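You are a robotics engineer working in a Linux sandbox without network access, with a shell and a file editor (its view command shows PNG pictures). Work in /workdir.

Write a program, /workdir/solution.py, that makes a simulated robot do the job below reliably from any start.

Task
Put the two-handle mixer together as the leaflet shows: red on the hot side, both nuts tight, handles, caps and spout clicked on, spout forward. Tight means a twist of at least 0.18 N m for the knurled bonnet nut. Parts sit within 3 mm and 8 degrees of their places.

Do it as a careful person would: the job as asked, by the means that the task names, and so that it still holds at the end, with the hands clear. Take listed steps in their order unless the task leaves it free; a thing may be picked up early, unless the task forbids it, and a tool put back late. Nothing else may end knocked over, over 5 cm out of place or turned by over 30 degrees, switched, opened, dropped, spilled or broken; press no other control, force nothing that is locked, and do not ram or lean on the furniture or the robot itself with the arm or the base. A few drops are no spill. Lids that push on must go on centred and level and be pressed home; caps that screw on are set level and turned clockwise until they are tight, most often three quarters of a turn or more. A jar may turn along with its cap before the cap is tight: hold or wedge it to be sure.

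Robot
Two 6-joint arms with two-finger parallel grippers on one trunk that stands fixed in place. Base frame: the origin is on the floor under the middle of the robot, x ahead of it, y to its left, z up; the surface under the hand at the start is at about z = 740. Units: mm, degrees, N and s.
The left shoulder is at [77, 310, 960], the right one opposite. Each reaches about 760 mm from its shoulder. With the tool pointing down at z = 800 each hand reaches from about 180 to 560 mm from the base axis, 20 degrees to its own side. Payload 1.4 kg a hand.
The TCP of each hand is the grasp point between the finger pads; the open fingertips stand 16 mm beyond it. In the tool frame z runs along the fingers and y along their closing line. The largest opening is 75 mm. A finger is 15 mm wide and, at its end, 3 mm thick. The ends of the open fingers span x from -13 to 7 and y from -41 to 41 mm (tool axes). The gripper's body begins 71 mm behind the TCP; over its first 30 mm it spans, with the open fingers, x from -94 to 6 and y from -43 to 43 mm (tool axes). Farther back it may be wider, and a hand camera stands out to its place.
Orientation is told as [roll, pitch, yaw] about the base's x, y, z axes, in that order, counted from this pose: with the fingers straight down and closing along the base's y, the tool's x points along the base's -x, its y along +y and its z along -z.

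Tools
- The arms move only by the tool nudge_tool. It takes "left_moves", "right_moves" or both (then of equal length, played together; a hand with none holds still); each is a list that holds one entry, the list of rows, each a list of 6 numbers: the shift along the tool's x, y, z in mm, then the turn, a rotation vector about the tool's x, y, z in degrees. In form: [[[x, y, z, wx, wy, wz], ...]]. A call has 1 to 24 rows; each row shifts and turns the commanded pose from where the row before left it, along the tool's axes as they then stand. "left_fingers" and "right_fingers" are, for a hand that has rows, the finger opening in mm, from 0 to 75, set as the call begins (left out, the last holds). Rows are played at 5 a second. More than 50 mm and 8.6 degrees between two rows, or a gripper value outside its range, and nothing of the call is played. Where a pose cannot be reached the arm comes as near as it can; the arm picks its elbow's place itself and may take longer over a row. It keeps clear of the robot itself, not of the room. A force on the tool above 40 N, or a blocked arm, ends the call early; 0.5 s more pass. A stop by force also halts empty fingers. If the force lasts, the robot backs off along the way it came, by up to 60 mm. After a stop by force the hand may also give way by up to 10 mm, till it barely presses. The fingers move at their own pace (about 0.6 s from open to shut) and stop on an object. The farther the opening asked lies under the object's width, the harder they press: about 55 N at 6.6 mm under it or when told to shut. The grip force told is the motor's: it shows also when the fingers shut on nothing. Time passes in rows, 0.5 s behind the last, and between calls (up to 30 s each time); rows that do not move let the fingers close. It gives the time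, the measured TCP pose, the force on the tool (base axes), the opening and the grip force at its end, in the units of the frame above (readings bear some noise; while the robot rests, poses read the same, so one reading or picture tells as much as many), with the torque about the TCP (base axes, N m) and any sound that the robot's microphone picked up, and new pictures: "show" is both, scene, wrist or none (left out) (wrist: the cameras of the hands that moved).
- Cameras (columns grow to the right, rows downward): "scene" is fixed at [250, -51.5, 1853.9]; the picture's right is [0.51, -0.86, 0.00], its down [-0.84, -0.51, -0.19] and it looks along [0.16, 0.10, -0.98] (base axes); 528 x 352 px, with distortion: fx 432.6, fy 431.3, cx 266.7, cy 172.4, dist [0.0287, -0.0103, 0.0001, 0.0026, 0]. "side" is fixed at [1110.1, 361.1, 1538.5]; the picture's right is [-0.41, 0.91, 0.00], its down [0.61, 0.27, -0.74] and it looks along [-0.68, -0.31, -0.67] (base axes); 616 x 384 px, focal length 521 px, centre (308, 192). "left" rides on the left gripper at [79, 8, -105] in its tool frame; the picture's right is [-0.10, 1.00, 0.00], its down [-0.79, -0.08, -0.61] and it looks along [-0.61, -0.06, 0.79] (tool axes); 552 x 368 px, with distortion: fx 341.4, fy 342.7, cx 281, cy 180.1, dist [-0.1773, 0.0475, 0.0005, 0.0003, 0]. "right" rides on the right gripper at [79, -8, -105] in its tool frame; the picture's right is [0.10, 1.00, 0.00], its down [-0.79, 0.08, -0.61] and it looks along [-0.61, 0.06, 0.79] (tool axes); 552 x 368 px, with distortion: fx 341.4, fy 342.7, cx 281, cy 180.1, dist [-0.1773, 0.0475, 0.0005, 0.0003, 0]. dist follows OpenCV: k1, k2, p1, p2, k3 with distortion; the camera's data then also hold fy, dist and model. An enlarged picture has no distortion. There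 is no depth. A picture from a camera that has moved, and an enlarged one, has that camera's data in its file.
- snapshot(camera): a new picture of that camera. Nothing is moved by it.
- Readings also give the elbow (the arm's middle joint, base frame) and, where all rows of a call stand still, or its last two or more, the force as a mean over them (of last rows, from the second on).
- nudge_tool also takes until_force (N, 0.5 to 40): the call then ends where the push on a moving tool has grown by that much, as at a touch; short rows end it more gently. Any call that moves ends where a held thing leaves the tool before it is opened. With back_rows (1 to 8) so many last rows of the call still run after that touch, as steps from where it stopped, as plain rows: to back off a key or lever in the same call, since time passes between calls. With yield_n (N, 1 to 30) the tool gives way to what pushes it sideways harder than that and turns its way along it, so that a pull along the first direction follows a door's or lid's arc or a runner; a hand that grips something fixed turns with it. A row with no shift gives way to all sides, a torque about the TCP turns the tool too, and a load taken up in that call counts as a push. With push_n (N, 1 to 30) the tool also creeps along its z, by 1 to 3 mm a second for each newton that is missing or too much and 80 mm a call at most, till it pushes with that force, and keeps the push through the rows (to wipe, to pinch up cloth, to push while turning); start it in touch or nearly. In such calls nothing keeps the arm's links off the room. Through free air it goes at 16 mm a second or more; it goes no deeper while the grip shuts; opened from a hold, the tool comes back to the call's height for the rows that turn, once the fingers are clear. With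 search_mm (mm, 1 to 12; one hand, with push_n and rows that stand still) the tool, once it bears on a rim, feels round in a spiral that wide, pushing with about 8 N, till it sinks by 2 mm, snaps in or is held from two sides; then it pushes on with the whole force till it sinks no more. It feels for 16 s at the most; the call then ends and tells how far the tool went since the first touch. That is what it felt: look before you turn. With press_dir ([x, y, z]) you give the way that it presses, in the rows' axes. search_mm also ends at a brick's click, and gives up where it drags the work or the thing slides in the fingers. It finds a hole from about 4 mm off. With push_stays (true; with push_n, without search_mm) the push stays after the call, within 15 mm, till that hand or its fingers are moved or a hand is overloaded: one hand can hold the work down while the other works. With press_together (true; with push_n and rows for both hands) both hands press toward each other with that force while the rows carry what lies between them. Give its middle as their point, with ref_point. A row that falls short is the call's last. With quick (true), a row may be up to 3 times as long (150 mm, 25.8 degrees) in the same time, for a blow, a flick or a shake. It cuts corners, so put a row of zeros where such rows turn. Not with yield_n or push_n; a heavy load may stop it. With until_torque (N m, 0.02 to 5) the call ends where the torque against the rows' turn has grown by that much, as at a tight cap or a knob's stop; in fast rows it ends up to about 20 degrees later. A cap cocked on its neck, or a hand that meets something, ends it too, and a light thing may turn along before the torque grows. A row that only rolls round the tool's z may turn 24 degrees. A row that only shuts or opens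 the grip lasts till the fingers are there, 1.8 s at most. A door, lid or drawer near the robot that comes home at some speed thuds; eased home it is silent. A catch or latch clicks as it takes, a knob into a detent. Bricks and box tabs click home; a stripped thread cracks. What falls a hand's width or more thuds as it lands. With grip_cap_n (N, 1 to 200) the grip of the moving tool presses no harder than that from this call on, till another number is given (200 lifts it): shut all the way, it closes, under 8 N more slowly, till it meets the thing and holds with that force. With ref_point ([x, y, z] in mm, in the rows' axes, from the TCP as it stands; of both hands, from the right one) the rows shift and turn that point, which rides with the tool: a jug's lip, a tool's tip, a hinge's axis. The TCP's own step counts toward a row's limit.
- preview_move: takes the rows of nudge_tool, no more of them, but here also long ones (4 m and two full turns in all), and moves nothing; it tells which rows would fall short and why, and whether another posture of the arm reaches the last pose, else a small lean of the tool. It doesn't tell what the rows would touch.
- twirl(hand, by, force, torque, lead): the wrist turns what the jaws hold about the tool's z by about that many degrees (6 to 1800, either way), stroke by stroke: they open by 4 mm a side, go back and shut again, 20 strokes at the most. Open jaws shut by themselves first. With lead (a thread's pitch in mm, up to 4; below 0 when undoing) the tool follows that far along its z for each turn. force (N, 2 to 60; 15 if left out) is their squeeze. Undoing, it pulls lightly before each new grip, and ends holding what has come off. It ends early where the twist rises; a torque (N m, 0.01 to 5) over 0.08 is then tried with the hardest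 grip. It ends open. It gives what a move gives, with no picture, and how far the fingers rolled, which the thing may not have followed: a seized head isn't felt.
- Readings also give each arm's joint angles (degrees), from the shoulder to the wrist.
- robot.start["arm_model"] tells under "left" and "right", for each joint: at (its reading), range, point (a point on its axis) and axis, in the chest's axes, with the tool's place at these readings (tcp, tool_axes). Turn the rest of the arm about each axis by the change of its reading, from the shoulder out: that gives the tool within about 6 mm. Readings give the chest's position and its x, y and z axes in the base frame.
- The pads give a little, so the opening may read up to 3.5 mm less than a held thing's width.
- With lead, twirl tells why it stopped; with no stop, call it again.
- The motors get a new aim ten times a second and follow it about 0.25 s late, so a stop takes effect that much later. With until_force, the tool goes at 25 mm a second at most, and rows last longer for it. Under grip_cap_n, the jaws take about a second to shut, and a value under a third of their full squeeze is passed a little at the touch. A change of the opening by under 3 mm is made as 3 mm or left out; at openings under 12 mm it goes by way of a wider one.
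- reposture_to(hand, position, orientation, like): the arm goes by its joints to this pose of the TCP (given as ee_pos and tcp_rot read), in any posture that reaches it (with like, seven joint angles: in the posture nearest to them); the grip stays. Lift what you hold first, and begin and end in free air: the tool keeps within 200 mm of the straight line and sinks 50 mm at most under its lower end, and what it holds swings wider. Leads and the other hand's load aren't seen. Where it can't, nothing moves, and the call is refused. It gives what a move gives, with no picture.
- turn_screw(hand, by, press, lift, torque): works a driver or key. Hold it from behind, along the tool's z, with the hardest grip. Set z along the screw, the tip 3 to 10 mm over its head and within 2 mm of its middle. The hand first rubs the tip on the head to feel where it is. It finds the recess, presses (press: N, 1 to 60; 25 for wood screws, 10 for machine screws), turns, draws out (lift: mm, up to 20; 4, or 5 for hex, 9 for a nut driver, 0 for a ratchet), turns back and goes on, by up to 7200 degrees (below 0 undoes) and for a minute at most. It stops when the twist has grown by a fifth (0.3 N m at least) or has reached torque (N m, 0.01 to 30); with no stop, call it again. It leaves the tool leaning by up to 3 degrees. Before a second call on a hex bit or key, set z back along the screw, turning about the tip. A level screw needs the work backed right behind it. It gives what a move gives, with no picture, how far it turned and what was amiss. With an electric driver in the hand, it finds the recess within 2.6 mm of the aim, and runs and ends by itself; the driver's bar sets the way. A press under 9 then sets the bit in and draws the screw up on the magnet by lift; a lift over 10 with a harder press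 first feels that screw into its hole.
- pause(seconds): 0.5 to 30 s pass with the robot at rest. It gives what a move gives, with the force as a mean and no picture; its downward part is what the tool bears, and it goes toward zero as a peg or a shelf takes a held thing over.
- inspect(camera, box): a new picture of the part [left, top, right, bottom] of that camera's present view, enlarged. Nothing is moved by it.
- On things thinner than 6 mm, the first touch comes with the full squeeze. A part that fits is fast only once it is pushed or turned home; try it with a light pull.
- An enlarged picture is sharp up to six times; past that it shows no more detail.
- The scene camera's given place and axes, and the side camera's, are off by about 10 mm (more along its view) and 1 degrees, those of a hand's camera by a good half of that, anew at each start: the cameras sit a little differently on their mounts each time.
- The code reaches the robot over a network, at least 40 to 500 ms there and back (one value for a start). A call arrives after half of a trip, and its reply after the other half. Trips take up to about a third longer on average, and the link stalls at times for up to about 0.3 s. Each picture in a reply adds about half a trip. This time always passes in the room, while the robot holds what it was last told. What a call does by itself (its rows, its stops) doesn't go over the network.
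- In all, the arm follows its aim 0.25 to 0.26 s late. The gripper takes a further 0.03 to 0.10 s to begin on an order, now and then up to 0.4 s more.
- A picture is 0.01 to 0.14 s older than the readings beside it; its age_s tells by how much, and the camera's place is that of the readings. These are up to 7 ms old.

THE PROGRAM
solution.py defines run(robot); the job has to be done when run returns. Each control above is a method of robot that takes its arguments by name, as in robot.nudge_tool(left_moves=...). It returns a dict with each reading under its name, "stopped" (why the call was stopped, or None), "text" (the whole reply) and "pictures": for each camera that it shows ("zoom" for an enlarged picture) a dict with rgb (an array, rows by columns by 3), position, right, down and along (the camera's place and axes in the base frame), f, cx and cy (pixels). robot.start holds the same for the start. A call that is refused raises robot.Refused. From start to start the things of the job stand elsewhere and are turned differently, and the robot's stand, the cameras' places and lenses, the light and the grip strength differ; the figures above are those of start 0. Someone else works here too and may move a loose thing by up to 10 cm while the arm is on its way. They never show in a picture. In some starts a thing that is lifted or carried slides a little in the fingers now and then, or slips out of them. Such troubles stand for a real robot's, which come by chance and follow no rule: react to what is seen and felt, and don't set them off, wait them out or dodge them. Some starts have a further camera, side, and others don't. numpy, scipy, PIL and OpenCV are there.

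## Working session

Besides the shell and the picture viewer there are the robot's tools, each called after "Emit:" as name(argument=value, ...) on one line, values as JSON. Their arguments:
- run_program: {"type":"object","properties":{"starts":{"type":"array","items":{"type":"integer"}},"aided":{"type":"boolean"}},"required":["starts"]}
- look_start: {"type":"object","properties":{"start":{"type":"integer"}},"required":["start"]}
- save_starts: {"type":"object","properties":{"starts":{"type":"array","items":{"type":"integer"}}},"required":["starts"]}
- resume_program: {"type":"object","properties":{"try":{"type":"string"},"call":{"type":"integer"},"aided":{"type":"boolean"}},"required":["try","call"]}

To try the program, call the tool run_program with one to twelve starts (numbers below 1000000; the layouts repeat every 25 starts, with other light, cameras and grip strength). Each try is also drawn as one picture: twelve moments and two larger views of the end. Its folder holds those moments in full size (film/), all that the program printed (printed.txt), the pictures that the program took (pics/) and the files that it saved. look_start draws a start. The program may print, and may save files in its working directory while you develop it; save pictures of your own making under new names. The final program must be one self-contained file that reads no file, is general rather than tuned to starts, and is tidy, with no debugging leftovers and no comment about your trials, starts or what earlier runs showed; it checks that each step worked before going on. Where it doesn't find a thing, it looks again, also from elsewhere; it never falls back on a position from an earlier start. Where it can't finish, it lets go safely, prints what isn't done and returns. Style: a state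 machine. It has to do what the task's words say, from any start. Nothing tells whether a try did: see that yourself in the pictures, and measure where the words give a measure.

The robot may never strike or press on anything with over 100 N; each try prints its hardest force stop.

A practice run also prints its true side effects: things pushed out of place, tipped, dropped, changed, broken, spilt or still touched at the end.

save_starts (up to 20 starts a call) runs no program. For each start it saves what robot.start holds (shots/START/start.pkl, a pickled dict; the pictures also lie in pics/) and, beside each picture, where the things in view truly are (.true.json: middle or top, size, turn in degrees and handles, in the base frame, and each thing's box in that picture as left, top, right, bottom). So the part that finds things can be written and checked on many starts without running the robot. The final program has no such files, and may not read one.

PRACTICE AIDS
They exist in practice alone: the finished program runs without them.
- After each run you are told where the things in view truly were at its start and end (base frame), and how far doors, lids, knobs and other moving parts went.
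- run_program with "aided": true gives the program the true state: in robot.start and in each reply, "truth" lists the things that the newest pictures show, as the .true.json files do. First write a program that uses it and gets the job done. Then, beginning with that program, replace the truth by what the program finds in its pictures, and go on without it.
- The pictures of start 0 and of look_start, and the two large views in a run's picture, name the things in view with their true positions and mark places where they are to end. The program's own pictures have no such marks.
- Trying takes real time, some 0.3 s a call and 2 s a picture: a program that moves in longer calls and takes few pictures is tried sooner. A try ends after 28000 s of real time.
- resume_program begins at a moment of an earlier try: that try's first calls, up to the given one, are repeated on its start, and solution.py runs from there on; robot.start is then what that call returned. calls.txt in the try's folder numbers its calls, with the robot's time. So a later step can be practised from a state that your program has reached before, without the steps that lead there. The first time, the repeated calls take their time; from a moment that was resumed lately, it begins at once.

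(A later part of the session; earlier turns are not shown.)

```bash
cd /workdir; ls; wc -l src/*.py; cat dev/b.sh; ls runs | tail -20
```

```text
dev
pics
runs
shots
solution.py
src
start0
tmp
   161 src/a_geometry.py
   244 src/b_shapes.py
   155 src/c_vision.py
   135 src/d_belief.py
   179 src/e_arm.py
   204 src/f_bench.py
   222 src/g_survey.py
   139 src/gs_search.py
   122 src/h_body.py
   431 src/i_parts.py
   171 src/j_job.py
  2163 total
#!/bin/bash
# dev/b.sh [experiment.py] [run call]   -> development build
cd /workdir; cat src/*.py dev/tail.py > solution.py
[ -n "$1" ] && [ "$1" != "-" ] && cat "$1" >> solution.py
if [ -n "$2" ]; then python3 - "$2" "$3" >> solution.py <<'P'
import sys,base64,zlib
print('CALL0=%s\nCKPT=%r'%(sys.argv[2],base64.b64encode(zlib.compress(open(f'/workdir/runs/{sys.argv[1]}/ck{sys.argv[2]}.pkl','rb').read())).decode()))
P
fi
python3 -c "import ast;ast.parse(open('/workdir/solution.py').read())"
036_start18
036_start2
036_start24
036_start3
036_start4
036_start5
036_start7
036_start9
037_start14
037_start21
037_start3
037_start9
038_start15
038_start2
038_start24
038_start5
039_start15
039_start2
039_start24
039_start5
```

```bash
cd /workdir; cat src/i_parts.py
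```

```text
# ---------------------------------------------------------------- taking parts and setting them down


@dataclass
class Kind:
    tips: tuple         # how high up the part the fingertips hold it, the usual height first,
    waist: float        # and how high when it has fallen over
    width: float        # its width there
    squeeze: float
    lean: float         # the lean of the hand that suits it
    lift: float         # the rise that frees it from its holder
    entry: float        # its foot's height over the table where it meets its partner,
    rest: float         # where the hand can lower it to,
    home: float         # and where it is in place
    partner: str = ""   # the part that it goes onto, if not the body
    fastening: str = ""


KINDS = {
    "seat": Kind((5, 7.5), 7, 16.2, 8, 5, 15, 86, 81, 52),
    "cartridge": Kind((35,), 38, 11.4, 200, 25, 35, 86, 62, 62),
    "nut": Kind((6, 10), 10, 32.4, 55, 0, 15, 124, 83, 78, "cartridge", "screw"),
    "bell": Kind((30, 38), 28, 45, 30, 15, 15, 124, 52, 52, "cartridge"),
    "handle": Kind((12, 22), 20, 43.4, 200, 10, 15, 124, 109, 108, "cartridge", "press"),
    "cap": Kind((10, 12), 11, 22, 200, 5, 15, 139, 133, 132.5, "handle", "press"),
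    "spout": Kind((52,), 60, 16.4, 200, 25, 50, 76.5, 53, 52, "", "press"),
    "rod": Kind((87,), 91, 13.6, 30, 25, 50, 73, 52, 52),
}
LONG = ("cartridge", "spout", "rod")          # these go in with the hand at a slant, too
LOW_LEANS = np.linspace(-37, 45, 11)          # the leans at which the fingertips can reach the table
DETOUR = -65                                  # what a grasp is worth if the part must be set down and taken anew
SLIDING = np.array([0.2, 4, 4, 8, 1.5, 3])    # how a part can slide between the pads


@dataclass
class Grasp:
    arm: Arm
    yaw: float
    lean: float
    tip: float
    gap: float
    direct: bool    # whether the part can be put in as it is then held


class Handler:
    """Takes a part, however it lies, and sets it down again."""

    def __init__(self, surveyor, name):
        self.surveyor, self.bench, self.name, self.kind = surveyor, surveyor.bench, name, KINDS[kind_of(name)]
        self.grasp, self.arm, self.axes, self.slack = None, None, np.eye(3), 0.0
        self.tried = []

    @property
    def part(self):
        return self.bench.things.get(self.name)

    @property
    def held(self):
        return self.kind.width - 4.5 < self.arm.gap < self.kind.width + 2.5 + self.slack

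    @property
    def carrying(self):
        return bool(self.part) and self.arm is not None and self.part.parent is self.arm

    def sliding(self, sigmas):
        return about(self.grasp.tip * UP, sigmas, self.axes)

    def hold(self, T, yaw, lean, tip):
        """The hand's pose for the part at T. A leaning hand goes a little farther, for its pads narrow toward their ends."""
        if tilt(T) < UPRIGHT:
            return shift(*rot((0, 0, yaw)) @ (0.1 * max(lean - 20, 0), 0, 3 * math.sin(math.radians(lean)) - 1)) @ grasp_pose(T, tip, yaw, lean)
        if tilt(T) < 180 - UPRIGHT:
            yaw += wrap(2 * (bearing(T[:3, 2]) - yaw)) / 2
        hand = grasp_pose(T, tip, yaw, lean) @ shift(z=np.clip(self.kind.width / 5, 2.5, 8))
        sunk = apply(T, self.part.shape.skin)[:, 2].min() + 1 - apply(hand, FINGER[0])[:, 2].min()
        return shift(z=max(sunk, 0)) @ hand

    def ways_round(self, arm, T):
        """The yaws, leans and heights at which fingers can close on the part at T."""
        yaws = arm.facing(T[:3, 3]) + np.arange(-90, 91, 15)
        if tilt(T) < UPRIGHT:
            return [bearing(T[:3, 1])] if self.name == "spout" else yaws, range(0, 51, 5), self.kind.tips
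        return yaws if tilt(T) > 180 - UPRIGHT else bearing(T[:3, 2]) + np.array([0, 180]), LOW_LEANS, [self.kind.waist]

    def steadiest(self, grip):
        """The lean at which the part, held by grip, is best set down, and how far it is then from resting."""
        goal = RESTS[kind_of(self.name)][0]
        return min((round(abs(tilt(pose(aim(0, lean), (0, 0, 0)) @ inverse(grip)) - goal)), abs(lean), lean)
                   for lean in np.arange(LOW_LEANS[0], LOW_LEANS[-1] + 1, 2))[::2]

    def placing(self, arm, grip):
        """What a grip is worth for what the part is taken for."""
        raise NotImplementedError

    def choose_grasp(self):
        """The grasp that suits both the taking and what follows: putting the part in, or first setting it down."""
        bench, kind, T = self.bench, self.kind, self.part.T
        standing, options, best = tilt(T) < UPRIGHT, [], (-np.inf, None)
        for arm in bench.arms.values():
            yaws, leans, tips = self.ways_round(arm, T)
            for lean, tip in itertools.product(leans, tips):
                after = None
                for yaw in yaws:
                    hold = self.hold(T, yaw, lean, tip)
                    room = min(arm.room(each) for each in (hold, shift(z=kind.lift) @ hold, hold @ shift(z=-45)))
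                    if room < 8:
                        continue
                    if after is None or not standing:
                        grip = inverse(T) @ hold
                        after = self.placing(arm, grip), DETOUR - self.steadiest(grip)[0]
                    alike = sum(old.arm is arm and old.tip == tip and abs(wrap(old.yaw - yaw)) < 20 for old in self.tried)
                    worth = max(after) + 0.2 * min(room, 25) - 0.05 * abs(wrap(yaw - arm.facing(T[:3, 3]))) - 4 * alike
                    worth -= 0.25 * abs(lean - kind.lean) + 8 * (tip != tips[0]) if standing else 0.15 * abs(lean)
                    options += [(worth + 0.25 * spare, Grasp(arm, yaw, lean, tip, min(kind.width + spare, 75), after[0] > after[1]))
                                for spare in ((22, 14, 8) if standing else (24, 15))]
        for worth, grasp in sorted(options, key=lambda option: -option[0]):
            if worth > best[0]:
                hold, gap = self.hold(T, grasp.yaw, grasp.lean, grasp.tip), grasp.gap
                stages = [(30, gap), (12, gap), (0, gap), (0, (gap + kind.width) / 2), (0, kind.width)]
                clear = min(bench.clearance(grasp.arm, [hold @ shift(z=-back)], opening, (self.part,), False)[0] for back, opening in stages)
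                if self.name == "spout" and not standing:
                    clear = min(clear, 3 + hand_shape(round(kind.width + 3), grasp.arm.side).distance(apply(inverse(hold), self.part.skin)).min())
                worth += 2 * min(clear - 7, 0) + 8 * min(clear - 2.5, 0) + 30 * min(clear, 0)
                if worth > best[0]:
                    best = worth, grasp
                    dbg('   option', round(worth), grasp.arm.name, round(grasp.yaw), grasp.lean, grasp.tip, grasp.gap, grasp.direct, round(clear, 1))
        if not best[1]:
            raise Trouble(f"the {self.name} is out of reach")
        return best[1]

    def grip(self, grasp):
        part, kind, arm = self.part, self.kind, grasp.arm
        self.grasp, self.arm, self.slack = grasp, arm, 5.0 * (tilt(part.T) > UPRIGHT)
        self.bench.close_in(arm, part, lambda: self.hold(part.T, grasp.yaw, grasp.lean, grasp.tip), grasp.gap)
        self.tried.append(grasp)
        arm.stay(7, fingers=0, grip_cap_n=kind.squeeze)
        dbg('shut', arm.gap, arm.value('gripper_force'))
        if not self.held or arm.gap > kind.width + 0.9 + self.slack:
            raise Trouble(f"the fingers did not close cleanly on the {self.name}")
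        # Shutting has centred the part and squared it to the pads.
        T = inverse(arm.T) @ part.T
        spin = bearing(-T[1, :3])
        self.axes = rot((0, 0, 90 * round(spin / 90) if self.name == "spout" else 0))
        R = T[:3, :3] @ rot((0, 0, spin))
        R = rot(np.degrees(np.cross(R[:, 0], (0, -1, 0)))) @ R @ self.axes.T
        middle = apply(T, grasp.tip * UP) * (1, 0, 1)
        part.put(arm, pose(R, middle - grasp.tip * R[:, 2]), self.sliding([0.2, 1.2, 1.2, 3, 0.7, 2]))

    def lift(self, height):
        """Draws the part straight up."""
        arm, start, point = self.arm, self.arm.T, self.part.local[:3, 3]
        for rise in np.linspace(0, height, 4)[1:]:
            stopped = arm.move(shift(z=rise) @ start, step=4)["stopped"]
            dbg('lift', rise, arm.miss(shift(z=rise) @ start, point), arm.value('contact_force'))
            if stopped or not self.held:
                self.part.hand_over(None, np.zeros(6))
                raise Trouble(f"the {self.name} does not come along")
            if tilt(self.part.T) < UPRIGHT:
                arm.trim(shift(z=rise) @ start, point, 0.5)

    def slanting(self, T):
        """The hand's pose that takes a lying part from as near its top as the table allows."""
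        return self.hold(T, bearing(T[:3, 2]) + 180, LOW_LEANS[-1], self.kind.waist)

    def free_spot(self):
        """The hand's pose that stands the part, as upright as can be, where there is room to take it anew."""
        bench, arm, part = self.bench, self.arm, self.part
        lean, options, best = self.steadiest(inverse(part.local))[1], [], (-np.inf, None)
        T = pose(aim(0, lean), (0, 0, 0)) @ part.local
        lies = tilt(T) > 60
        takers = [each for each in bench.arms.values() if lies and self.placing(each, inverse(T) @ self.slanting(T)) > DETOUR + 20]
        for x, y, aside in itertools.product(range(230, 481, 25), range(-400, 401, 25), range(-90, 91, 30)):
            T = pose(aim(arm.facing((x, y)) + aside, lean), (x, y, TABLE + 15))
            if arm.room(T) > 15:
                away = length(T[:2, 3] - arm.linkage.foot[:2])
                options.append((-0.02 * length(T[:3, 3] - arm.T[:3, 3]) - 0.04 * abs(away - 330) + 0.1 * abs(aside), T))
        for worth, T in sorted(options, key=lambda option: -option[0]):
            skin = apply(T @ part.local, part.shape.skin)
            ground = self.surveyor.footing(skin.mean(0)[:2], 0)[0]
            T = shift(z=ground - skin[:, 2].min()) @ T
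            poses = [T, T @ shift(z=-25)] + [self.slanting(T @ part.local)] * lies
            worth -= 60 * (lies and all(each.room(poses[-1] @ shift(z=-40)) < 15 for each in takers or bench.arms.values()))
            if worth > best[0] and ground < TABLE + 10 and arm.room(T) > 10:
                clear = min(bench.clearance(arm, poses, 75, floor=False).min(), bench.clearance(arm, [T], floor=False, load=part)[0])
                if clear > 5 and worth + 2 * (clear - 30) > best[0]:
                    best = worth + 2 * (clear - 30), T
        if best[1] is None:
            raise Trouble(f"there is no room to set the {self.name} down")
        dbg('spot', best[1][:3, 3].round(), 'lean', lean, 'worth', best[0], 'tilt', tilt(best[1] @ part.local))
        return best[1]

    def set_down(self):
        bench, arm, part = self.bench, self.arm, self.part
        bench.park(bench.other(arm))
        T = self.free_spot()
        bench.travel(arm, shift(z=30) @ T, rest=2)
        for height in (8, -1):
            arm.move(shift(z=height) @ T, step=4, rest=1)
            arm.settle(shift(z=height) @ T, TIP, 3, 1.5, 3)
        arm.stay(5, fingers=self.kind.width + 20)
        part.hand_over(None, np.zeros(6))
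        back = arm.T @ shift(z=-25)
        arm.move(back, back, shift(z=40) @ back, step=6)


# ---------------------------------------------------------------- putting parts in

PROBES = [(0, 0), (0, 0), (0, 1.3), (0, -1.3), (1.2, 0), (-1.2, 0), (0, 2.6), (0, -2.6)]


class Fitter(Handler):
    """One part on its way into the mixer."""

    def __init__(self, surveyor, name):
        super().__init__(surveyor, name)
        side, things = name.split()[0], self.bench.things
        self.site = WELLS.get(side, GUIDE if name == "rod" else (0, 0))
        self.body, self.partner = things["body"], things[f"{side} {self.kind.partner}"] if self.kind.partner else None
        self.watchers, self.turn, self.fast = [], 0.0, not self.kind.fastening
        self.empty_well = surveyor.brightness(self.site) if kind_of(name) == "seat" else 0

    def target(self, height, turn=0.0):
        """The part's pose on the axis that it goes onto."""
        if self.partner:
            return self.partner.T @ flat(0, 0, height - KINDS[self.kind.partner].home, turn)
        return self.body.T @ flat(*self.site, height, turn)

    def hand_at(self, height, aside=(0, 0)):
        return self.target(height, self.turn) @ shift(*aside) @ inverse(self.part.local)

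    @property
    def height(self):
        return (inverse(self.target(0)) @ self.part.T)[2, 3]

    def sits(self, top, across, degrees):
        """Whether the part stands on its axis, no higher than top."""
        T = inverse(self.body.T @ shift(*self.site)) @ self.part.T
        return self.kind.home - 4 < T[2, 3] < top and length(T[:2, 3]) < across and tilt(T) < degrees

    @property
    def askew(self):
        return self.name == "spout" and abs(bearing((inverse(self.body.T) @ self.part.T)[:3, 0])) > 6

    @property
    def in_place(self):
        return self.fast and not self.askew and self.sits(self.kind.home + 2.5, 2.5, 6)

    def sunk(self):
        """Whether the part is a seat that has gone into its well, which the black rubber darkens."""
        return self.empty_well > 0 and self.surveyor.brightness(self.site) < 0.75 * self.empty_well

    def best_turn(self, arm, grip):
        """What it is worth, and how the part is best turned, to put it in when held by grip."""
        kind, best = self.kind, (-np.inf, 0.0)
        around = [thing for thing in self.bench.things.values() if thing is self.part or thing is self.body
                  or thing.parent is self.body and length(thing.local[:2, 3] - self.site) < 10]
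        options = []
        for turn in (0, -44, 44, -51, 51, -58, 58) if self.name == "spout" else range(-180, 180, 10):
            holds = [self.target(height, turn) @ grip for height in (kind.entry + 15, kind.rest)]
            twisted = abs(wrap(bearing(holds[0][:3, 1]) - 90 - arm.facing(holds[0][:3, 3])))
            room = min(arm.room(T) for T in holds) if twisted < 100 and holds[0][2, 2] < -0.5 else 0
            if room > 8:
                options.append((0.2 * min(room, 30) - 0.05 * twisted - 20 * (self.name == "spout" and turn != 0), turn, holds))
        for worth, turn, holds in sorted(options, key=lambda option: -option[0]):
            if worth > best[0]:
                clear = self.bench.clearance(arm, holds, kind.width + 8, around).min()
                best = max(best, (worth + 2 * min(clear - 8, 0) + 20 * min(clear, 0), turn))
        return best

    def placing(self, arm, grip):
        return self.best_turn(arm, grip)[0] if tilt(self.part.T) < UPRIGHT or kind_of(self.name) in LONG else -np.inf

    def fetch(self):
        on_site = self.sits(self.kind.entry, 10, UPRIGHT)
        self.grip(self.choose_grasp())
        self.lift(self.kind.entry + 10 - self.height if on_site else self.kind.lift)

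    def take_up(self):
        """Takes hold of a part that has already gone in, to finish it."""
        self.grip(self.choose_grasp())
        self.watchers, self.bench.link.heard = [self.arm], ""
        self.turn = 0.0 if self.name == "spout" else bearing((inverse(self.target(0)) @ self.part.T)[:3, 0])
        self.arm.move(self.hand_at(self.height), step=4, turn=4, rest=2)

    def look(self):
        """Learns from close pictures how the part lies in the fingers and where it has to go."""
        bench, kind = self.bench, self.kind
        site = apply(self.target(0), np.r_[circle(18, kind.entry - 25), circle(18, kind.entry)])
        pictures = [arm.camera.close_up(np.r_[self.part.skin, site]) for arm in self.watchers]
        placed = sum(bench.see(pictures, thing) for thing in (self.body, self.partner) if thing)
        seen = any(bench.see(pictures, self.part, self.sliding(SLIDING * more), 0.22) for more in (1, 2.5))
        if not (seen and placed and self.held):
            raise Trouble(f"the {self.name} is not to be seen over its place")

    def offer(self):
        """Carries the part to just above its place, where the free hand's camera watches from the side."""
        bench, arm, above = self.bench, self.arm, self.kind.entry + 15
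        self.turn = self.best_turn(arm, inverse(self.part.local))[1]
        bench.travel(arm, self.hand_at(above), rest=1)
        way_in = apply(self.target(self.kind.entry), np.outer((0, 5, 10, 20, 40), UP))
        side_view = bench.watch(bench.other(arm), way_in, (self.part, self.body, self.partner), range(-120, -34, 5), (40, 30, 20))
        if not bench.see([arm.camera.picture()] + ([side_view] if side_view else []), self.body, self.body.slid(8)):
            raise Trouble("the body is not where it was")
        self.watchers = [arm] + ([bench.other(arm)] if side_view else [])
        self.look()

    def lower(self, aside):
        """Lets the part down till it rests on something."""
        arm, kind, height = self.arm, self.kind, self.height
        while height > self.height - 9 and height > kind.rest - 14 and "snap" not in self.bench.link.heard:
            height -= 6 if kind.rest + 6 < self.height < kind.entry - 6 else 3
            stopped = arm.move(self.hand_at(height, aside), step=3)["stopped"]
            dbg('lower %.1f' % height, (inverse(self.target(0, self.turn)) @ self.part.T)[:3, 3].round(1), arm.value('contact_force'))
            if stopped or not self.held:
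                raise Trouble(f"the {self.name} was stopped or lost on its way in")
            there, foot = self.hand_at(self.height, aside), self.part.local[:3, 3]
            if self.height > height + 5 and length(arm.miss(there, foot)) > 3:
                return
            if self.height < height + 6:
                arm.trim(there, foot, 0.4)

    def insert(self):
        arm, kind, above = self.arm, self.kind, self.kind.entry + 4
        self.bench.link.heard = ""
        for aside in PROBES:
            arm.move(self.hand_at(above, aside), step=4, rest=1)
            self.bench.link.wait()
            self.look()
            arm.move(self.hand_at(above, aside), step=4, rest=1)
            arm.settle(self.hand_at(above, aside), self.part.local[:3, 3], 0.45)
            lag = arm.lag.copy()
            self.lower(aside)
            if self.height < kind.rest + min(3, 0.6 * (kind.entry - kind.rest)) or "snap" in self.bench.link.heard:
                return
            above, arm.lag = self.height + 6, lag
        raise Trouble(f"the {self.name} does not go in")

    def press(self):
        """Pushes straight down, harder and harder, till the part snaps on."""
        arm, link, point = self.arm, self.bench.link, self.part.T[:3, 3]
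        T, arm.lag = arm.T, np.zeros(6)
        for force in range(8, 54, 3):
            if "snap" in link.heard or arm.value("contact_force")[2] > 37:
                break
            stopped = arm.move(T, push=np.array([0, 0, -force, 0, 0, 0]), point=point, step=4, rest=1)["stopped"]
            dbg('press', force, arm.miss(T, TIP), arm.value('contact_force'))
            if stopped or not self.held:
                break
        arm.move(T, step=6)
        return "snap" in link.heard

    def screw(self):
        """Runs the nut down in half turns of the upright hand, and pulls it tight."""
        arm, kind = self.arm, self.kind
        facing, turned = arm.facing(self.target(0)[:3, 3]), 0.0

        def hand(yaw, low=0.0):
            return grasp_pose(self.target(max(kind.rest - turned * 1.5 / 360, kind.home) - low), kind.tips[0], yaw, 0)

        def arc(first, last, low=0.0):
            return [arm.command_for(hand(yaw, low)) for yaw in np.linspace(first, last, int(abs(last - first) / 8.2) + 2)[1:]]

        def yaw_now():
            return facing + wrap(bearing(arm.T[:3, 1]) - 90 - facing)

        self.let_go(52)
        arm.move(hand(yaw_now()), step=6)
        arm.drive(arc(yaw_now(), facing - 50) + arc(facing - 50, facing - 80))
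        free = [arm.value("wrist_torque")[2]]    # what the wrist reads when it turns that way against nothing
        dbg('free', free)
        for _ in range(12):
            arm.drive(arc(yaw_now(), facing + 88))
            arm.settle(hand(facing + 88), TIP, 1.0, 1.5, 4)
            arm.stay(5, fingers=0, grip_cap_n=kind.squeeze)
            if not self.held:
                raise Trouble(f"the fingers missed the {self.name}")
            first, tight = yaw_now(), False
            arm.move(hand(first, 3))
            stopped = arm.drive(arc(facing + 88, facing - 80, 3), until_torque=0.2)["stopped"]
            dbg('stroke', round(first - yaw_now()), arm.value("wrist_torque")[2], arm.miss(hand(yaw_now()), TIP), arm.gap)
            if stopped:
                yaw = yaw_now()
                for extra in np.arange(4, 25, 2.0):
                    arm.move(hand(yaw - extra, 2), rest=1)
                    dbg('extra', extra, round(yaw - yaw_now(), 1), arm.value("wrist_torque")[2])
                    tight = arm.value("wrist_torque")[2] - np.median(free) > 0.28
                    if tight or yaw_now() < facing - 100:
                        break
            else:
                free.append(arm.value("wrist_torque")[2])
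            turned += first - yaw_now()
            arm.move(hand(yaw_now()))
            arm.stay(3, fingers=52)
            if tight:
                dbg('tight', turned)
                return True
            arm.move(hand(yaw_now()), step=6)
        return False

    def fasten(self):
        if not self.fast:
            self.fast = self.screw() if self.kind.fastening == "screw" else self.press() or self.press()
        if not self.fast:
            raise Trouble(f"the {self.name} does not get fast")

    def mount(self):
        self.part.put(self.body, inverse(self.body.T) @ self.target(self.kind.home, self.turn), [0.3, 0.3, 0.3, 0.5, 0.5, 0.5])

    def let_go(self, gap):
        if self.carrying:
            self.arm.move(self.arm.T, step=4)
            self.arm.stay(4, fingers=gap)
            self.mount()

    def inspect(self):
        """Lets go, backs off, and looks whether the part is in its place."""
        bench, arm, part = self.bench, self.arm, self.part
        self.let_go(self.kind.width + 14)
        back = arm.T @ shift(z=-10)
        picture = arm.camera.picture(arm.move(back, back, shift(z=40) @ back, step=8, rest=3, show="wrist"))
        bench.see([picture], self.body, self.body.slid(8))
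        if kind_of(self.name) == "seat":
            return self.sunk()
        part.loosen([0.2, 0.2, 3, 1, 1, 4])
        pictures = [watcher.camera.close_up(part.skin, 45) for watcher in self.watchers]
        bench.see(pictures, self.body)
        seen = bench.see(pictures, part, np.array([2, 2, 8, 5, 5, 10]))
        dbg('INSPECT', self.name, seen, untwist(inverse(self.body.T @ flat(*self.site, self.kind.home)) @ part.T))
        return seen and self.in_place
```

```bash
cd /workdir; cat src/a_geometry.py src/b_shapes.py
```

```text
"""Puts the two-handle mixer together in the order of its leaflet.

The arms are soft and their readings are degrees off, so the work goes by sight: edge models of
the parts are fitted to the pictures, and one Kalman filter holds the arms' errors, the cameras'
mounts and the places of all things. The body is first drawn near and turned to face the robot,
where both hands can work on it from above. Units: mm, degrees, N, N m.
"""
import itertools
import math
from collections import Counter, defaultdict
from contextlib import suppress
from dataclasses import dataclass
from functools import cache, cached_property, partial

import cv2
import numpy as np
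from scipy.spatial import ConvexHull
from scipy.spatial.transform import Rotation

TABLE = 740.0
SIDES = {"left": 1, "right": -1}
UPRIGHT = 30.0    # the tilt up to which a part counts as standing


# ---------------------------------------------------------------- geometry

DOWN = np.diag([-1.0, 1.0, -1.0])
UP = np.array([0.0, 0.0, 1.0])


def rot(vector):
    x, y, z = np.radians(vector)
    angle = math.sqrt(x * x + y * y + z * z) + 1e-12
    K = np.array([[0, -z, y], [z, 0, -x], [-y, x, 0]]) / angle
    return np.eye(3) + math.sin(angle) * K + (1 - math.cos(angle)) * K @ K


def rotvec(R):
    return np.degrees(Rotation.from_matrix(R).as_rotvec())


def pose(R, place):
    T = np.eye(4)
    T[:3, :3], T[:3, 3] = R, place
    return T


def shift(x=0.0, y=0.0, z=0.0):
    return pose(np.eye(3), (x, y, z))


def flat(x, y, z, yaw=0.0):
    return pose(rot((0, 0, yaw)), (x, y, z))


def twist(v):
    return pose(rot(v[3:]), v[:3])


def untwist(T):
    return np.r_[T[:3, 3], rotvec(T[:3, :3])]


def inverse(T):
    return pose(T[:3, :3].T, -T[:3, :3].T @ T[:3, 3])


def apply(T, points):
    return np.asarray(points, float) @ T[:3, :3].T + T[:3, 3]


def length(v):
    return np.linalg.norm(v, axis=-1)


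def unit(v):
    return v / np.maximum(length(v)[..., None], 1e-9)


def wrap(angle):
    return (angle + 180) % 360 - 180


def bearing(v):
    return math.degrees(math.atan2(v[1], v[0]))


def tilt(T):
    return math.degrees(math.acos(np.clip(T[2, 2], -1, 1)))


def aim(yaw, lean):
    """A hand's orientation: fingers down, tipped forward by lean, and turned to face yaw."""
    return rot((0, 0, yaw)) @ rot((0, -lean, 0)) @ DOWN


def between(A, B, step, turn):
    """The poses on the straight way from A to B, without A."""
    move = untwist(inverse(A) @ B)
    count = math.ceil(max(length(move[:3]) / step, length(move[3:]) / turn, 1e-6))
    return [A @ twist(move * (i + 1) / count) for i in range(count)]


class Linkage:
    """One arm's joints as its motors read them."""

    REST = np.array([0, 0, 90, 90, 90, 0.0])
    LOW = np.array([-148, -88, 2, -88, 2, -118.0])
    HIGH = np.array([173, 118, 175, 88, 178, 118.0])
    STIFFNESS = np.radians([80, 80, 80, 10, 10, 10])
    MASSES = np.array([1.4, 1.0, 0.45, 0.4, 0.7])

    def __init__(self, side, height):
        self.side = side
        self.foot = np.array([60, 300 * side, height])
        self.pivots = self.foot + [[0, 0, 0], [20, 0, 0], [20, 0, 264], [265, 0, 324], [265, 0, 250], [265, 0, 250]]
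        self.axes = np.array([[0, 0, -side], [0, 1, 0], [0, 1, 0], [0, 1, 0], [side, 0, 0], [0, 0, side]], float)
        self.tool = pose(DOWN, self.foot + [221, 0, 83.7])

    def forward(self, joints):
        """The tool's pose, and each joint's pivot and axis."""
        T, pivots, axes = np.eye(4), [], []
        for pivot, axis, angle in zip(self.pivots, self.axes, joints - self.REST):
            pivots.append(apply(T, pivot))
            axes.append(T[:3, :3] @ axis)
            R = rot(axis * angle)
            T = T @ pose(R, pivot - R @ pivot)
        return T @ self.tool, np.array(pivots), np.array(axes)

    def solve(self, T):
        """The joints for a pose, and by how much (mm or degrees) they stay inside their limits."""
        R = T[:3, :3]
        wrist = T[:3, 3] - 166.3 * R[:, 2] - 44 * R[:, 0] - self.foot
        swing = bearing(wrist)
        local = rot((0, 0, -swing)) @ R
        sway = math.degrees(math.asin(np.clip(local[1, 2], -1, 1)))
        lean = math.degrees(math.atan2(local[0, 2], -local[2, 2]))
        out = math.hypot(*wrist[:2]) - 20 - 74 * math.sin(math.radians(lean))
        up = wrist[2] + 74 * math.cos(math.radians(lean))
        upper, fore = 264.0, math.hypot(245, 60)
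        spare = upper + fore - math.hypot(out, up)
        span = np.clip(math.hypot(out, up), 20, upper + fore - 1e-6)
        elbow = math.degrees(math.acos((span**2 - upper**2 - fore**2) / (2 * upper * fore))) + bearing((245, 60))
        shoulder = 90 - bearing((out, up)) - math.degrees(math.acos((upper**2 + span**2 - fore**2) / (2 * upper * span)))
        roll = bearing(((rot((0, -lean, 0)) @ rot((sway, 0, 0))).T @ local @ DOWN)[:, 0])
        joints = np.array([-self.side * swing, shoulder, elbow, 180 - lean - shoulder - elbow,
                           90 + self.side * sway, self.side * roll])
        return joints, min(spare, (joints - self.LOW).min(), (self.HIGH - joints).min())

    def weight(self, joints):
        """The torque that the arm's own weight puts on each joint."""
        T, pivots, axes = self.forward(joints)
        middles = np.array([pivots[1:3].mean(0), pivots[2:4].mean(0), pivots[3], pivots[4], apply(T, (-40, 0, -100))])
        moments = np.cross(middles - pivots[:, None], -9.81e-3 * self.MASSES[:, None] * UP)
        return (np.einsum("jkc,jc->jk", moments, axes) * np.triu(np.ones((6, 5)), -1)).sum(1)

    def jacobian(self, joints, point):
        """Joint torques for each unit of force at a point and of torque."""
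        _, pivots, axes = self.forward(joints)
        return np.c_[np.cross(axes, point - pivots) / 1000, axes]


# ---------------------------------------------------------------- shapes


def box(low, high):
    return np.array([(x, y, z) for x in (low[0], high[0]) for y in (low[1], high[1]) for z in (low[2], high[2])], float)


def circle(radius, z=0.0, at=(0, 0), count=16):
    angles = np.linspace(0, 2 * np.pi, count, endpoint=False)
    return np.c_[at[0] + radius * np.cos(angles), at[1] + radius * np.sin(angles), np.full(count, z)]


def rounded(x, y, radii, z):
    """The outline of a rectangle of half sizes x and y with round corners."""
    points = []
    for k, ((sx, sy), r) in enumerate(zip(((1, 1), (-1, 1), (-1, -1), (1, -1)), radii)):
        for angle in np.radians(np.linspace(0, 90, 7) + 90 * k):
            points.append((sx * (x - r) + r * math.cos(angle), sy * (y - r) + r * math.sin(angle), z))
    return points + points[:1]


class Shape:
    """A thing's edges, round sides and solids, in its own frame."""

    def __init__(self):
        self.edges = np.zeros((0, 7))    # point, direction, trust
        self.sides = np.zeros((0, 8))    # point on the axis, axis, radius, slope
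        self.solids = []                 # bounding planes, and the profile of a turned solid
        self.faces = []                  # the triangles of the other solids

    def line(self, points, step=2.0, trust=1.0):
        points = np.array(points, float)
        for a, b in zip(points[:-1], points[1:]):
            count = math.ceil(length(b - a) / step - 1e-6)
            u = (np.arange(count)[:, None] + 0.5) / max(count, 1)
            self.edges = np.r_[self.edges, np.c_[a + u * (b - a), np.tile([*unit(b - a), trust], (count, 1))]]
        return self

    def ring(self, radius, z, at=(0, 0), trust=1.0, frame=np.eye(4)):
        count = int(np.clip(radius * 4, 20, 56))
        points, along = circle(radius, z, at, count), np.cross(UP, circle(1, count=count))
        self.edges = np.r_[self.edges, np.c_[apply(frame, points), along @ frame[:3, :3].T, np.full(count, trust)]]
        return self

    def rings(self, *rings):
        """Rings round the z axis, each as radius, z and perhaps trust."""
        for radius, z, *trust in rings:
            self.ring(radius, z, (0, 0), *trust)
        return self

    def tube(self, a, b, first, last, step=2.0):
        a, b = np.array(a, float), np.array(b, float)
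        count = math.ceil(length(b - a) / step)
        u = (np.arange(count)[:, None] + 0.5) / count
        self.sides = np.r_[self.sides, np.c_[a + u * (b - a), np.tile(unit(b - a), (count, 1)),
                                             first + u * (last - first), np.full(count, (last - first) / length(b - a))]]
        return self

    def hull(self, points, profile=None, pad=0.0):
        hull = ConvexHull(points)
        self.solids.append((np.unique(hull.equations.round(4), axis=0) - (0, 0, 0, pad), profile))
        if profile is None:
            self.faces += list(points[hull.simplices])
        return self

    def turned(self, profile, bore=(0, 0), at=(0, 0), shown=True):
        """A solid of (radius, z) pairs from the bottom up; bore is its hole's radius and floor."""
        profile = np.array(profile, float)
        for (r0, z0), (r1, z1) in zip(profile[:-1], profile[1:]):
            if shown and z1 - z0 > 2.4:
                self.tube((*at, z0), (*at, z1), r0, r1, 1.5 if z1 - z0 < 30 else 3)
        r = profile[:, 0].max()
        return self.hull(box((at[0] - r, at[1] - r, profile[0, 1]), (at[0] + r, at[1] + r, profile[-1, 1])),
                         (np.array(at), profile, bore))

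    @cached_property
    def skin(self):
        """Points all over the solids, about 4 mm apart."""
        points = []
        for a, b, c in self.faces:
            u = np.linspace(0, 1, math.ceil(max(length(b - a), length(c - a), length(c - b)) / 3) + 1)
            u, v = (each[np.add.outer(u, u) < 1.001][:, None] for each in np.meshgrid(u, u))
            points.append(a + u * (b - a) + v * (c - a))
        if points:
            points = np.concatenate(points)
            points = [points[np.unique((points / 5).round(), axis=0, return_index=True)[1]]]
        for at, outer, (bore, _) in (profile for _, profile in self.solids if profile):
            outer = np.r_[outer, [(bore, outer[-1, 1])]]
            for a, b in zip(outer[:-1], outer[1:]):
                for radius, z in np.linspace(a, b, math.ceil(length(b - a) / 4), endpoint=False):
                    points.append(circle(radius, z, at, math.ceil(radius * 1.6)))
        return np.concatenate(points)

    @cached_property
    def ball(self):
        middle = (self.skin.min(0) + self.skin.max(0)) / 2
        return middle, length(self.skin - middle).max()

    def contour(self, eye):
        """Edge points, their directions and trust, with the round sides' outlines as seen from eye."""
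        centre, axis, radius, slope = self.sides[:, :3], self.sides[:, 3:6], self.sides[:, 6:7], self.sides[:, 7:]
        height = ((eye - centre) * axis).sum(1, keepdims=True)
        toward = eye - centre - height * axis
        cos = np.clip((radius + slope * height) / (length(toward)[:, None] + 1e-9), -1, 1)
        toward = unit(toward)
        lines = [self.edges]
        for sign in (1, -1):
            out = cos * toward + sign * np.sqrt(1 - cos * cos) * np.cross(axis, toward)
            lines.append(np.c_[centre + radius * out, unit(axis + slope * out), np.abs(cos) < 0.98])
        lines = np.concatenate(lines)
        return lines[:, :3], lines[:, 3:6], lines[:, 6]

    def hides(self, points, eye, inset=0.35):
        """Which points the solids, shrunk by inset, cover from eye."""
        rays, hidden = eye - points, np.zeros(len(points), bool)
        for planes, profile in self.solids:
            rate = rays @ planes[:, :3].T
            rate[np.abs(rate) < 1e-9] = 1e-9
            cross = -(points @ planes[:, :3].T + planes[:, 3] + inset) / rate
            enter, leave = np.where(rate < 0, cross, 0).max(1).clip(0), np.where(rate > 0, cross, 1).min(1)
            hit = np.nonzero((enter < leave) & ~hidden)[0]
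            if profile is not None and len(hit):
                at, outer, (bore, floor) = profile
                steps = enter[hit, None] + (leave - enter)[hit, None] * np.linspace(0, 1, 40) ** 1.5
                way = points[hit, None] + rays[hit, None] * steps[..., None]
                r, z = length(way[..., :2] - at), way[..., 2]
                wall = np.minimum(*(np.interp(z + d, outer[:, 1], outer[:, 0]) for d in (-inset, inset)))
                hit = hit[((r < wall - inset) & ((r > bore + inset) | (z < floor - inset) | (bore == 0))).any(1)]
            hidden[hit] = True
        return hidden

    def distance(self, points):
        """How far each point lies outside the solids (never more than it truly does)."""
        least = np.full(len(points), np.inf)
        for planes, profile in self.solids:
            if profile is None:
                gap = (points @ planes[:, :3].T + planes[:, 3]).max(1)
            else:
                at, outer, _ = profile
                beside = length(points[:, :2] - at)[:, None] - np.maximum(outer[:-1, 0], outer[1:, 0])
                beyond = np.maximum(points[:, 2:] - outer[1:, 1], outer[:-1, 1] - points[:, 2:])
                gap = (np.hypot(beside.clip(0), beyond.clip(0)) + np.maximum(beside, beyond).clip(None, 0)).min(1)
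            least = np.minimum(least, gap)
        return least


WELLS = {"hot": (-76, 0), "cold": (76, 0)}
GUIDE = (0, 23)
TRAY_FLOOR = 3.7
SOCKETS = {"green": {"hot cartridge": (0, 75), "rod": (70, 75)},
           "teal": {"cold cartridge": (-5, 75), "spout": (65, 75)}}


def body_shape():
    shape = Shape().hull(box((-124.5, -54.5, 0), (124.5, 54.5, 35.5)))
    shape.line(rounded(124.8, 54.6, [0] * 4, 35.3), 8, 0.15)
    shape.line(rounded(105, 29.9, (12, 29.9, 29.9, 12), 49.5), 5, 0.15)
    shape.hull(np.array(rounded(105, 29.5, (12, 29, 29, 12), 38)[::3] + rounded(105, 29.5, (12, 29, 29, 12), 49.5)[::3]))
    for at in WELLS.values():
        x0, x1 = at[0] - 20.1, at[0] + 20.1
        shape.line([(x0, -50.4, 37.6), (x1, -50.4, 37.6), (x1, -35.1, 37.6), (x0, -35.1, 37.6), (x0, -50.4, 37.6)], 4)
        shape.line([(x0, -55.9, 12.9), (x1, -55.9, 12.9), (x1, -55.9, 27.4), (x0, -55.9, 27.4), (x0, -55.9, 12.9)], 5, 0.5)
        shape.turned([(11.8, 51), (11.8, 72), (12.2, 73), (12.2, 85)], (9, 55), at)
        shape.ring(8.5, 84, at).ring(11.3, 86, at).ring(11.8, 51, at, 0.3)
    shape.turned([(14.9, 51), (14.9, 75.5)], (9.5, 55)).ring(9.06, 75.5).ring(14, 76.5).ring(14.9, 51, trust=0.3)
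    return shape.turned([(6.2, 51), (6.2, 72.5)], (4, 55), GUIDE).ring(6.2, 72.5, GUIDE).ring(4.3, 72.9, GUIDE)


@cache
def tray_shape(colour):
    shape = Shape()
    shape.line(rounded(110, 120, [10] * 4, 0.5), 8, 0.3).line(rounded(109, 119, [9] * 4, 9), 8, 0.3)
    for sign in (-1, 1):
        shape.hull(box((-109, sign * 116, 0), (109, sign * 119.5, 9.5)))
        shape.hull(box((sign * 106, -119, 0), (sign * 109.5, 119, 9.5)))
    for name, at in SOCKETS[colour].items():
        radius, top = {"rod": (5.5, 28), "spout": (12.3, 26)}.get(name, (11.5, 11))
        shape.turned([(radius, TRAY_FLOOR), (radius, top)], (radius - 2.5, TRAY_FLOOR), at, shown=False)
    return shape


def spout_shape():
    shape = Shape().turned([(8.9, 0), (8.9, 25), (15.05, 25), (15.05, 32.2), (11.9, 35.1), (8.1, 35.1), (8.1, 68.6)])
    shape.rings((15.05, 25), (15.05, 32.2), (8.4, 0, 0.3), *((8.9, z, 0.3) for z in (6.2, 8.2, 14.2, 16.2)))
    frames = [shift(y=-35.9, z=68.6) @ twist((0, 0, 0, angle, 0, 0)) @ shift(y=35.9) for angle in np.linspace(0, 167, 13)]
    for a, b in zip(frames[:-1], frames[1:]):
        shape.tube(a[:3, 3], b[:3, 3], 8.1, 8.1, 4)
    for a, b in zip(frames[:-2:2], frames[2::2]):
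        shape.hull(np.r_[apply(a, circle(7.9, count=8)), apply(b, circle(7.9, count=8))])
    end = frames[-1] @ twist((0, 0, -0.7, -1.2, 0, 0))
    shape.tube(end[:3, 3], apply(end, (0, 0, 13.8)), 10.25, 10.25).ring(10.25, 0, frame=end).ring(10.25, 13.8, frame=end)
    return shape.hull(apply(end, np.r_[circle(10.2, count=10), circle(10.2, 13.8, count=10)]))


FINGER = ([(6, 0, 16), (6, 2.8, 16), (-5.7, 0, 16), (-5.7, 2, 16), (6, 0, -11), (6, 7.6, -11), (-29, 1, -11)],
          [(6, 0, -11), (6, 7.6, -11), (-29, 1, -11), (6, 2, -75), (6, 28, -75), (6, 28, -58), (-80, 4, -75), (-75, 4, -58)])


@cache
def finger_shape(gap):
    """The fingers as their own camera sees them."""
    shape = Shape()
    for sign in (-1, 1):
        def finger(*points):
            return (np.array(points) + (0, gap / 2, 0)) * (1, sign, 1)
        shape.line(finger((6, 3, 15), (6, 7.6, -11.2), (6, 22.2, -46.4)), 3)
        shape.line(finger((6, 2.4, 16), (6, 0, 16)), 0.6)
        shape.line(finger((5, 0, 16), (-5.7, 0, 16), (-23.8, 0.3, -5), (-50, 2.3, -33)), 2.5)
        shape.hull(finger(*FINGER[0])).hull(finger(*FINGER[1]))
    return shape.hull(box((-94, -43, -101), (6, 43, -68)))


@cache
def hand_shape(gap, side):
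    """The room that a hand and its camera need."""
    shape = Shape()
    for sign in (-1, 1):
        for pad, points in zip((0, 2), FINGER):
            shape.hull((np.array(points) + (0, gap / 2, 0)) * (1, sign, 1), pad=pad)
    shape.hull(box((-94, -43, -101), (6, 43, -68)), pad=6).hull(box((-94, -45, -200), (20, 45, -101)), pad=6)
    return shape.hull(box((20, 8 * side - 15, -130), (100, 8 * side + 15, -95)), pad=6)


BODY = body_shape()
SHAPES = {
    "seat": Shape().turned([(8.1, 0), (8.1, 9.3), (7.5, 10)], (3.2, 0)).rings((7.7, 9.7), (8, 0.5), (3.2, 10, 0.3)),
    "cartridge": Shape()
    .turned([(8.2, 0), (8.2, 23.4), (11.45, 23.4), (11.45, 27.2), (5.75, 27.2), (5.75, 46.2), (3.95, 46.2), (3.95, 61.5)])
    .rings((8.1, 1.2), (8.2, 15.85), (8.2, 17.7), (11.45, 23.4), (11.3, 27.2), (5.75, 27.6, 0.3), (3.95, 46.8), (3.05, 61.5)),
    "nut": Shape().turned([(16.25, 0), (16.25, 16.2), (15.65, 16.9)], (6.5, 0))
    .rings((15.65, 16.9), (6.55, 16.9), (16.25, 0.5, 0.3), (13.7, 0), (12.2, 0.3, 0.3)),
    "bell": Shape().turned([(24.9, 0), (20.9, 45.4), (18.2, 48.85)], (6.6, 0))
    .rings((18.2, 48.85), (6.6, 48.85), (20.9, 45.4, 0.3), (24.85, 0.6, 0.3), (19.3, 0)),
    "handle": Shape()
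    .turned([(11.6, 0), (11.6, 8.2), (21.6, 8.2), (21.6, 17.3), (20.35, 17.3), (20.35, 24.1), (21.6, 24.1), (21.6, 30.3), (21.25, 30.9)],
            (8.45, 23.9))
    .rings((21.25, 30.9), (9.7, 30.9), (8.45, 23.9), (20.35, 17.3), (21.6, 24.1, 0.3), (21.6, 8.2, 0.3), (11.6, 0.4, 0.3), (4.2, 0.3, 0.3)),
    "cap": Shape().turned([(8.2, 0), (8.2, 7), (10.9, 7), (10.9, 14.45), (9.45, 16.05)])
    .rings((10.9, 7), (10.9, 14.45), (9.45, 16.05, 0.3), (8.1, 1, 0.3)),
    "spout": spout_shape(),
    "rod": Shape().turned([(2.35, 0), (2.35, 80.7), (6.8, 85), (6.8, 98.1), (4.95, 100)])
    .rings((2.3, 0.2), (6.8, 85, 0.5), (6.8, 98.1), (4.95, 100)),
}
```

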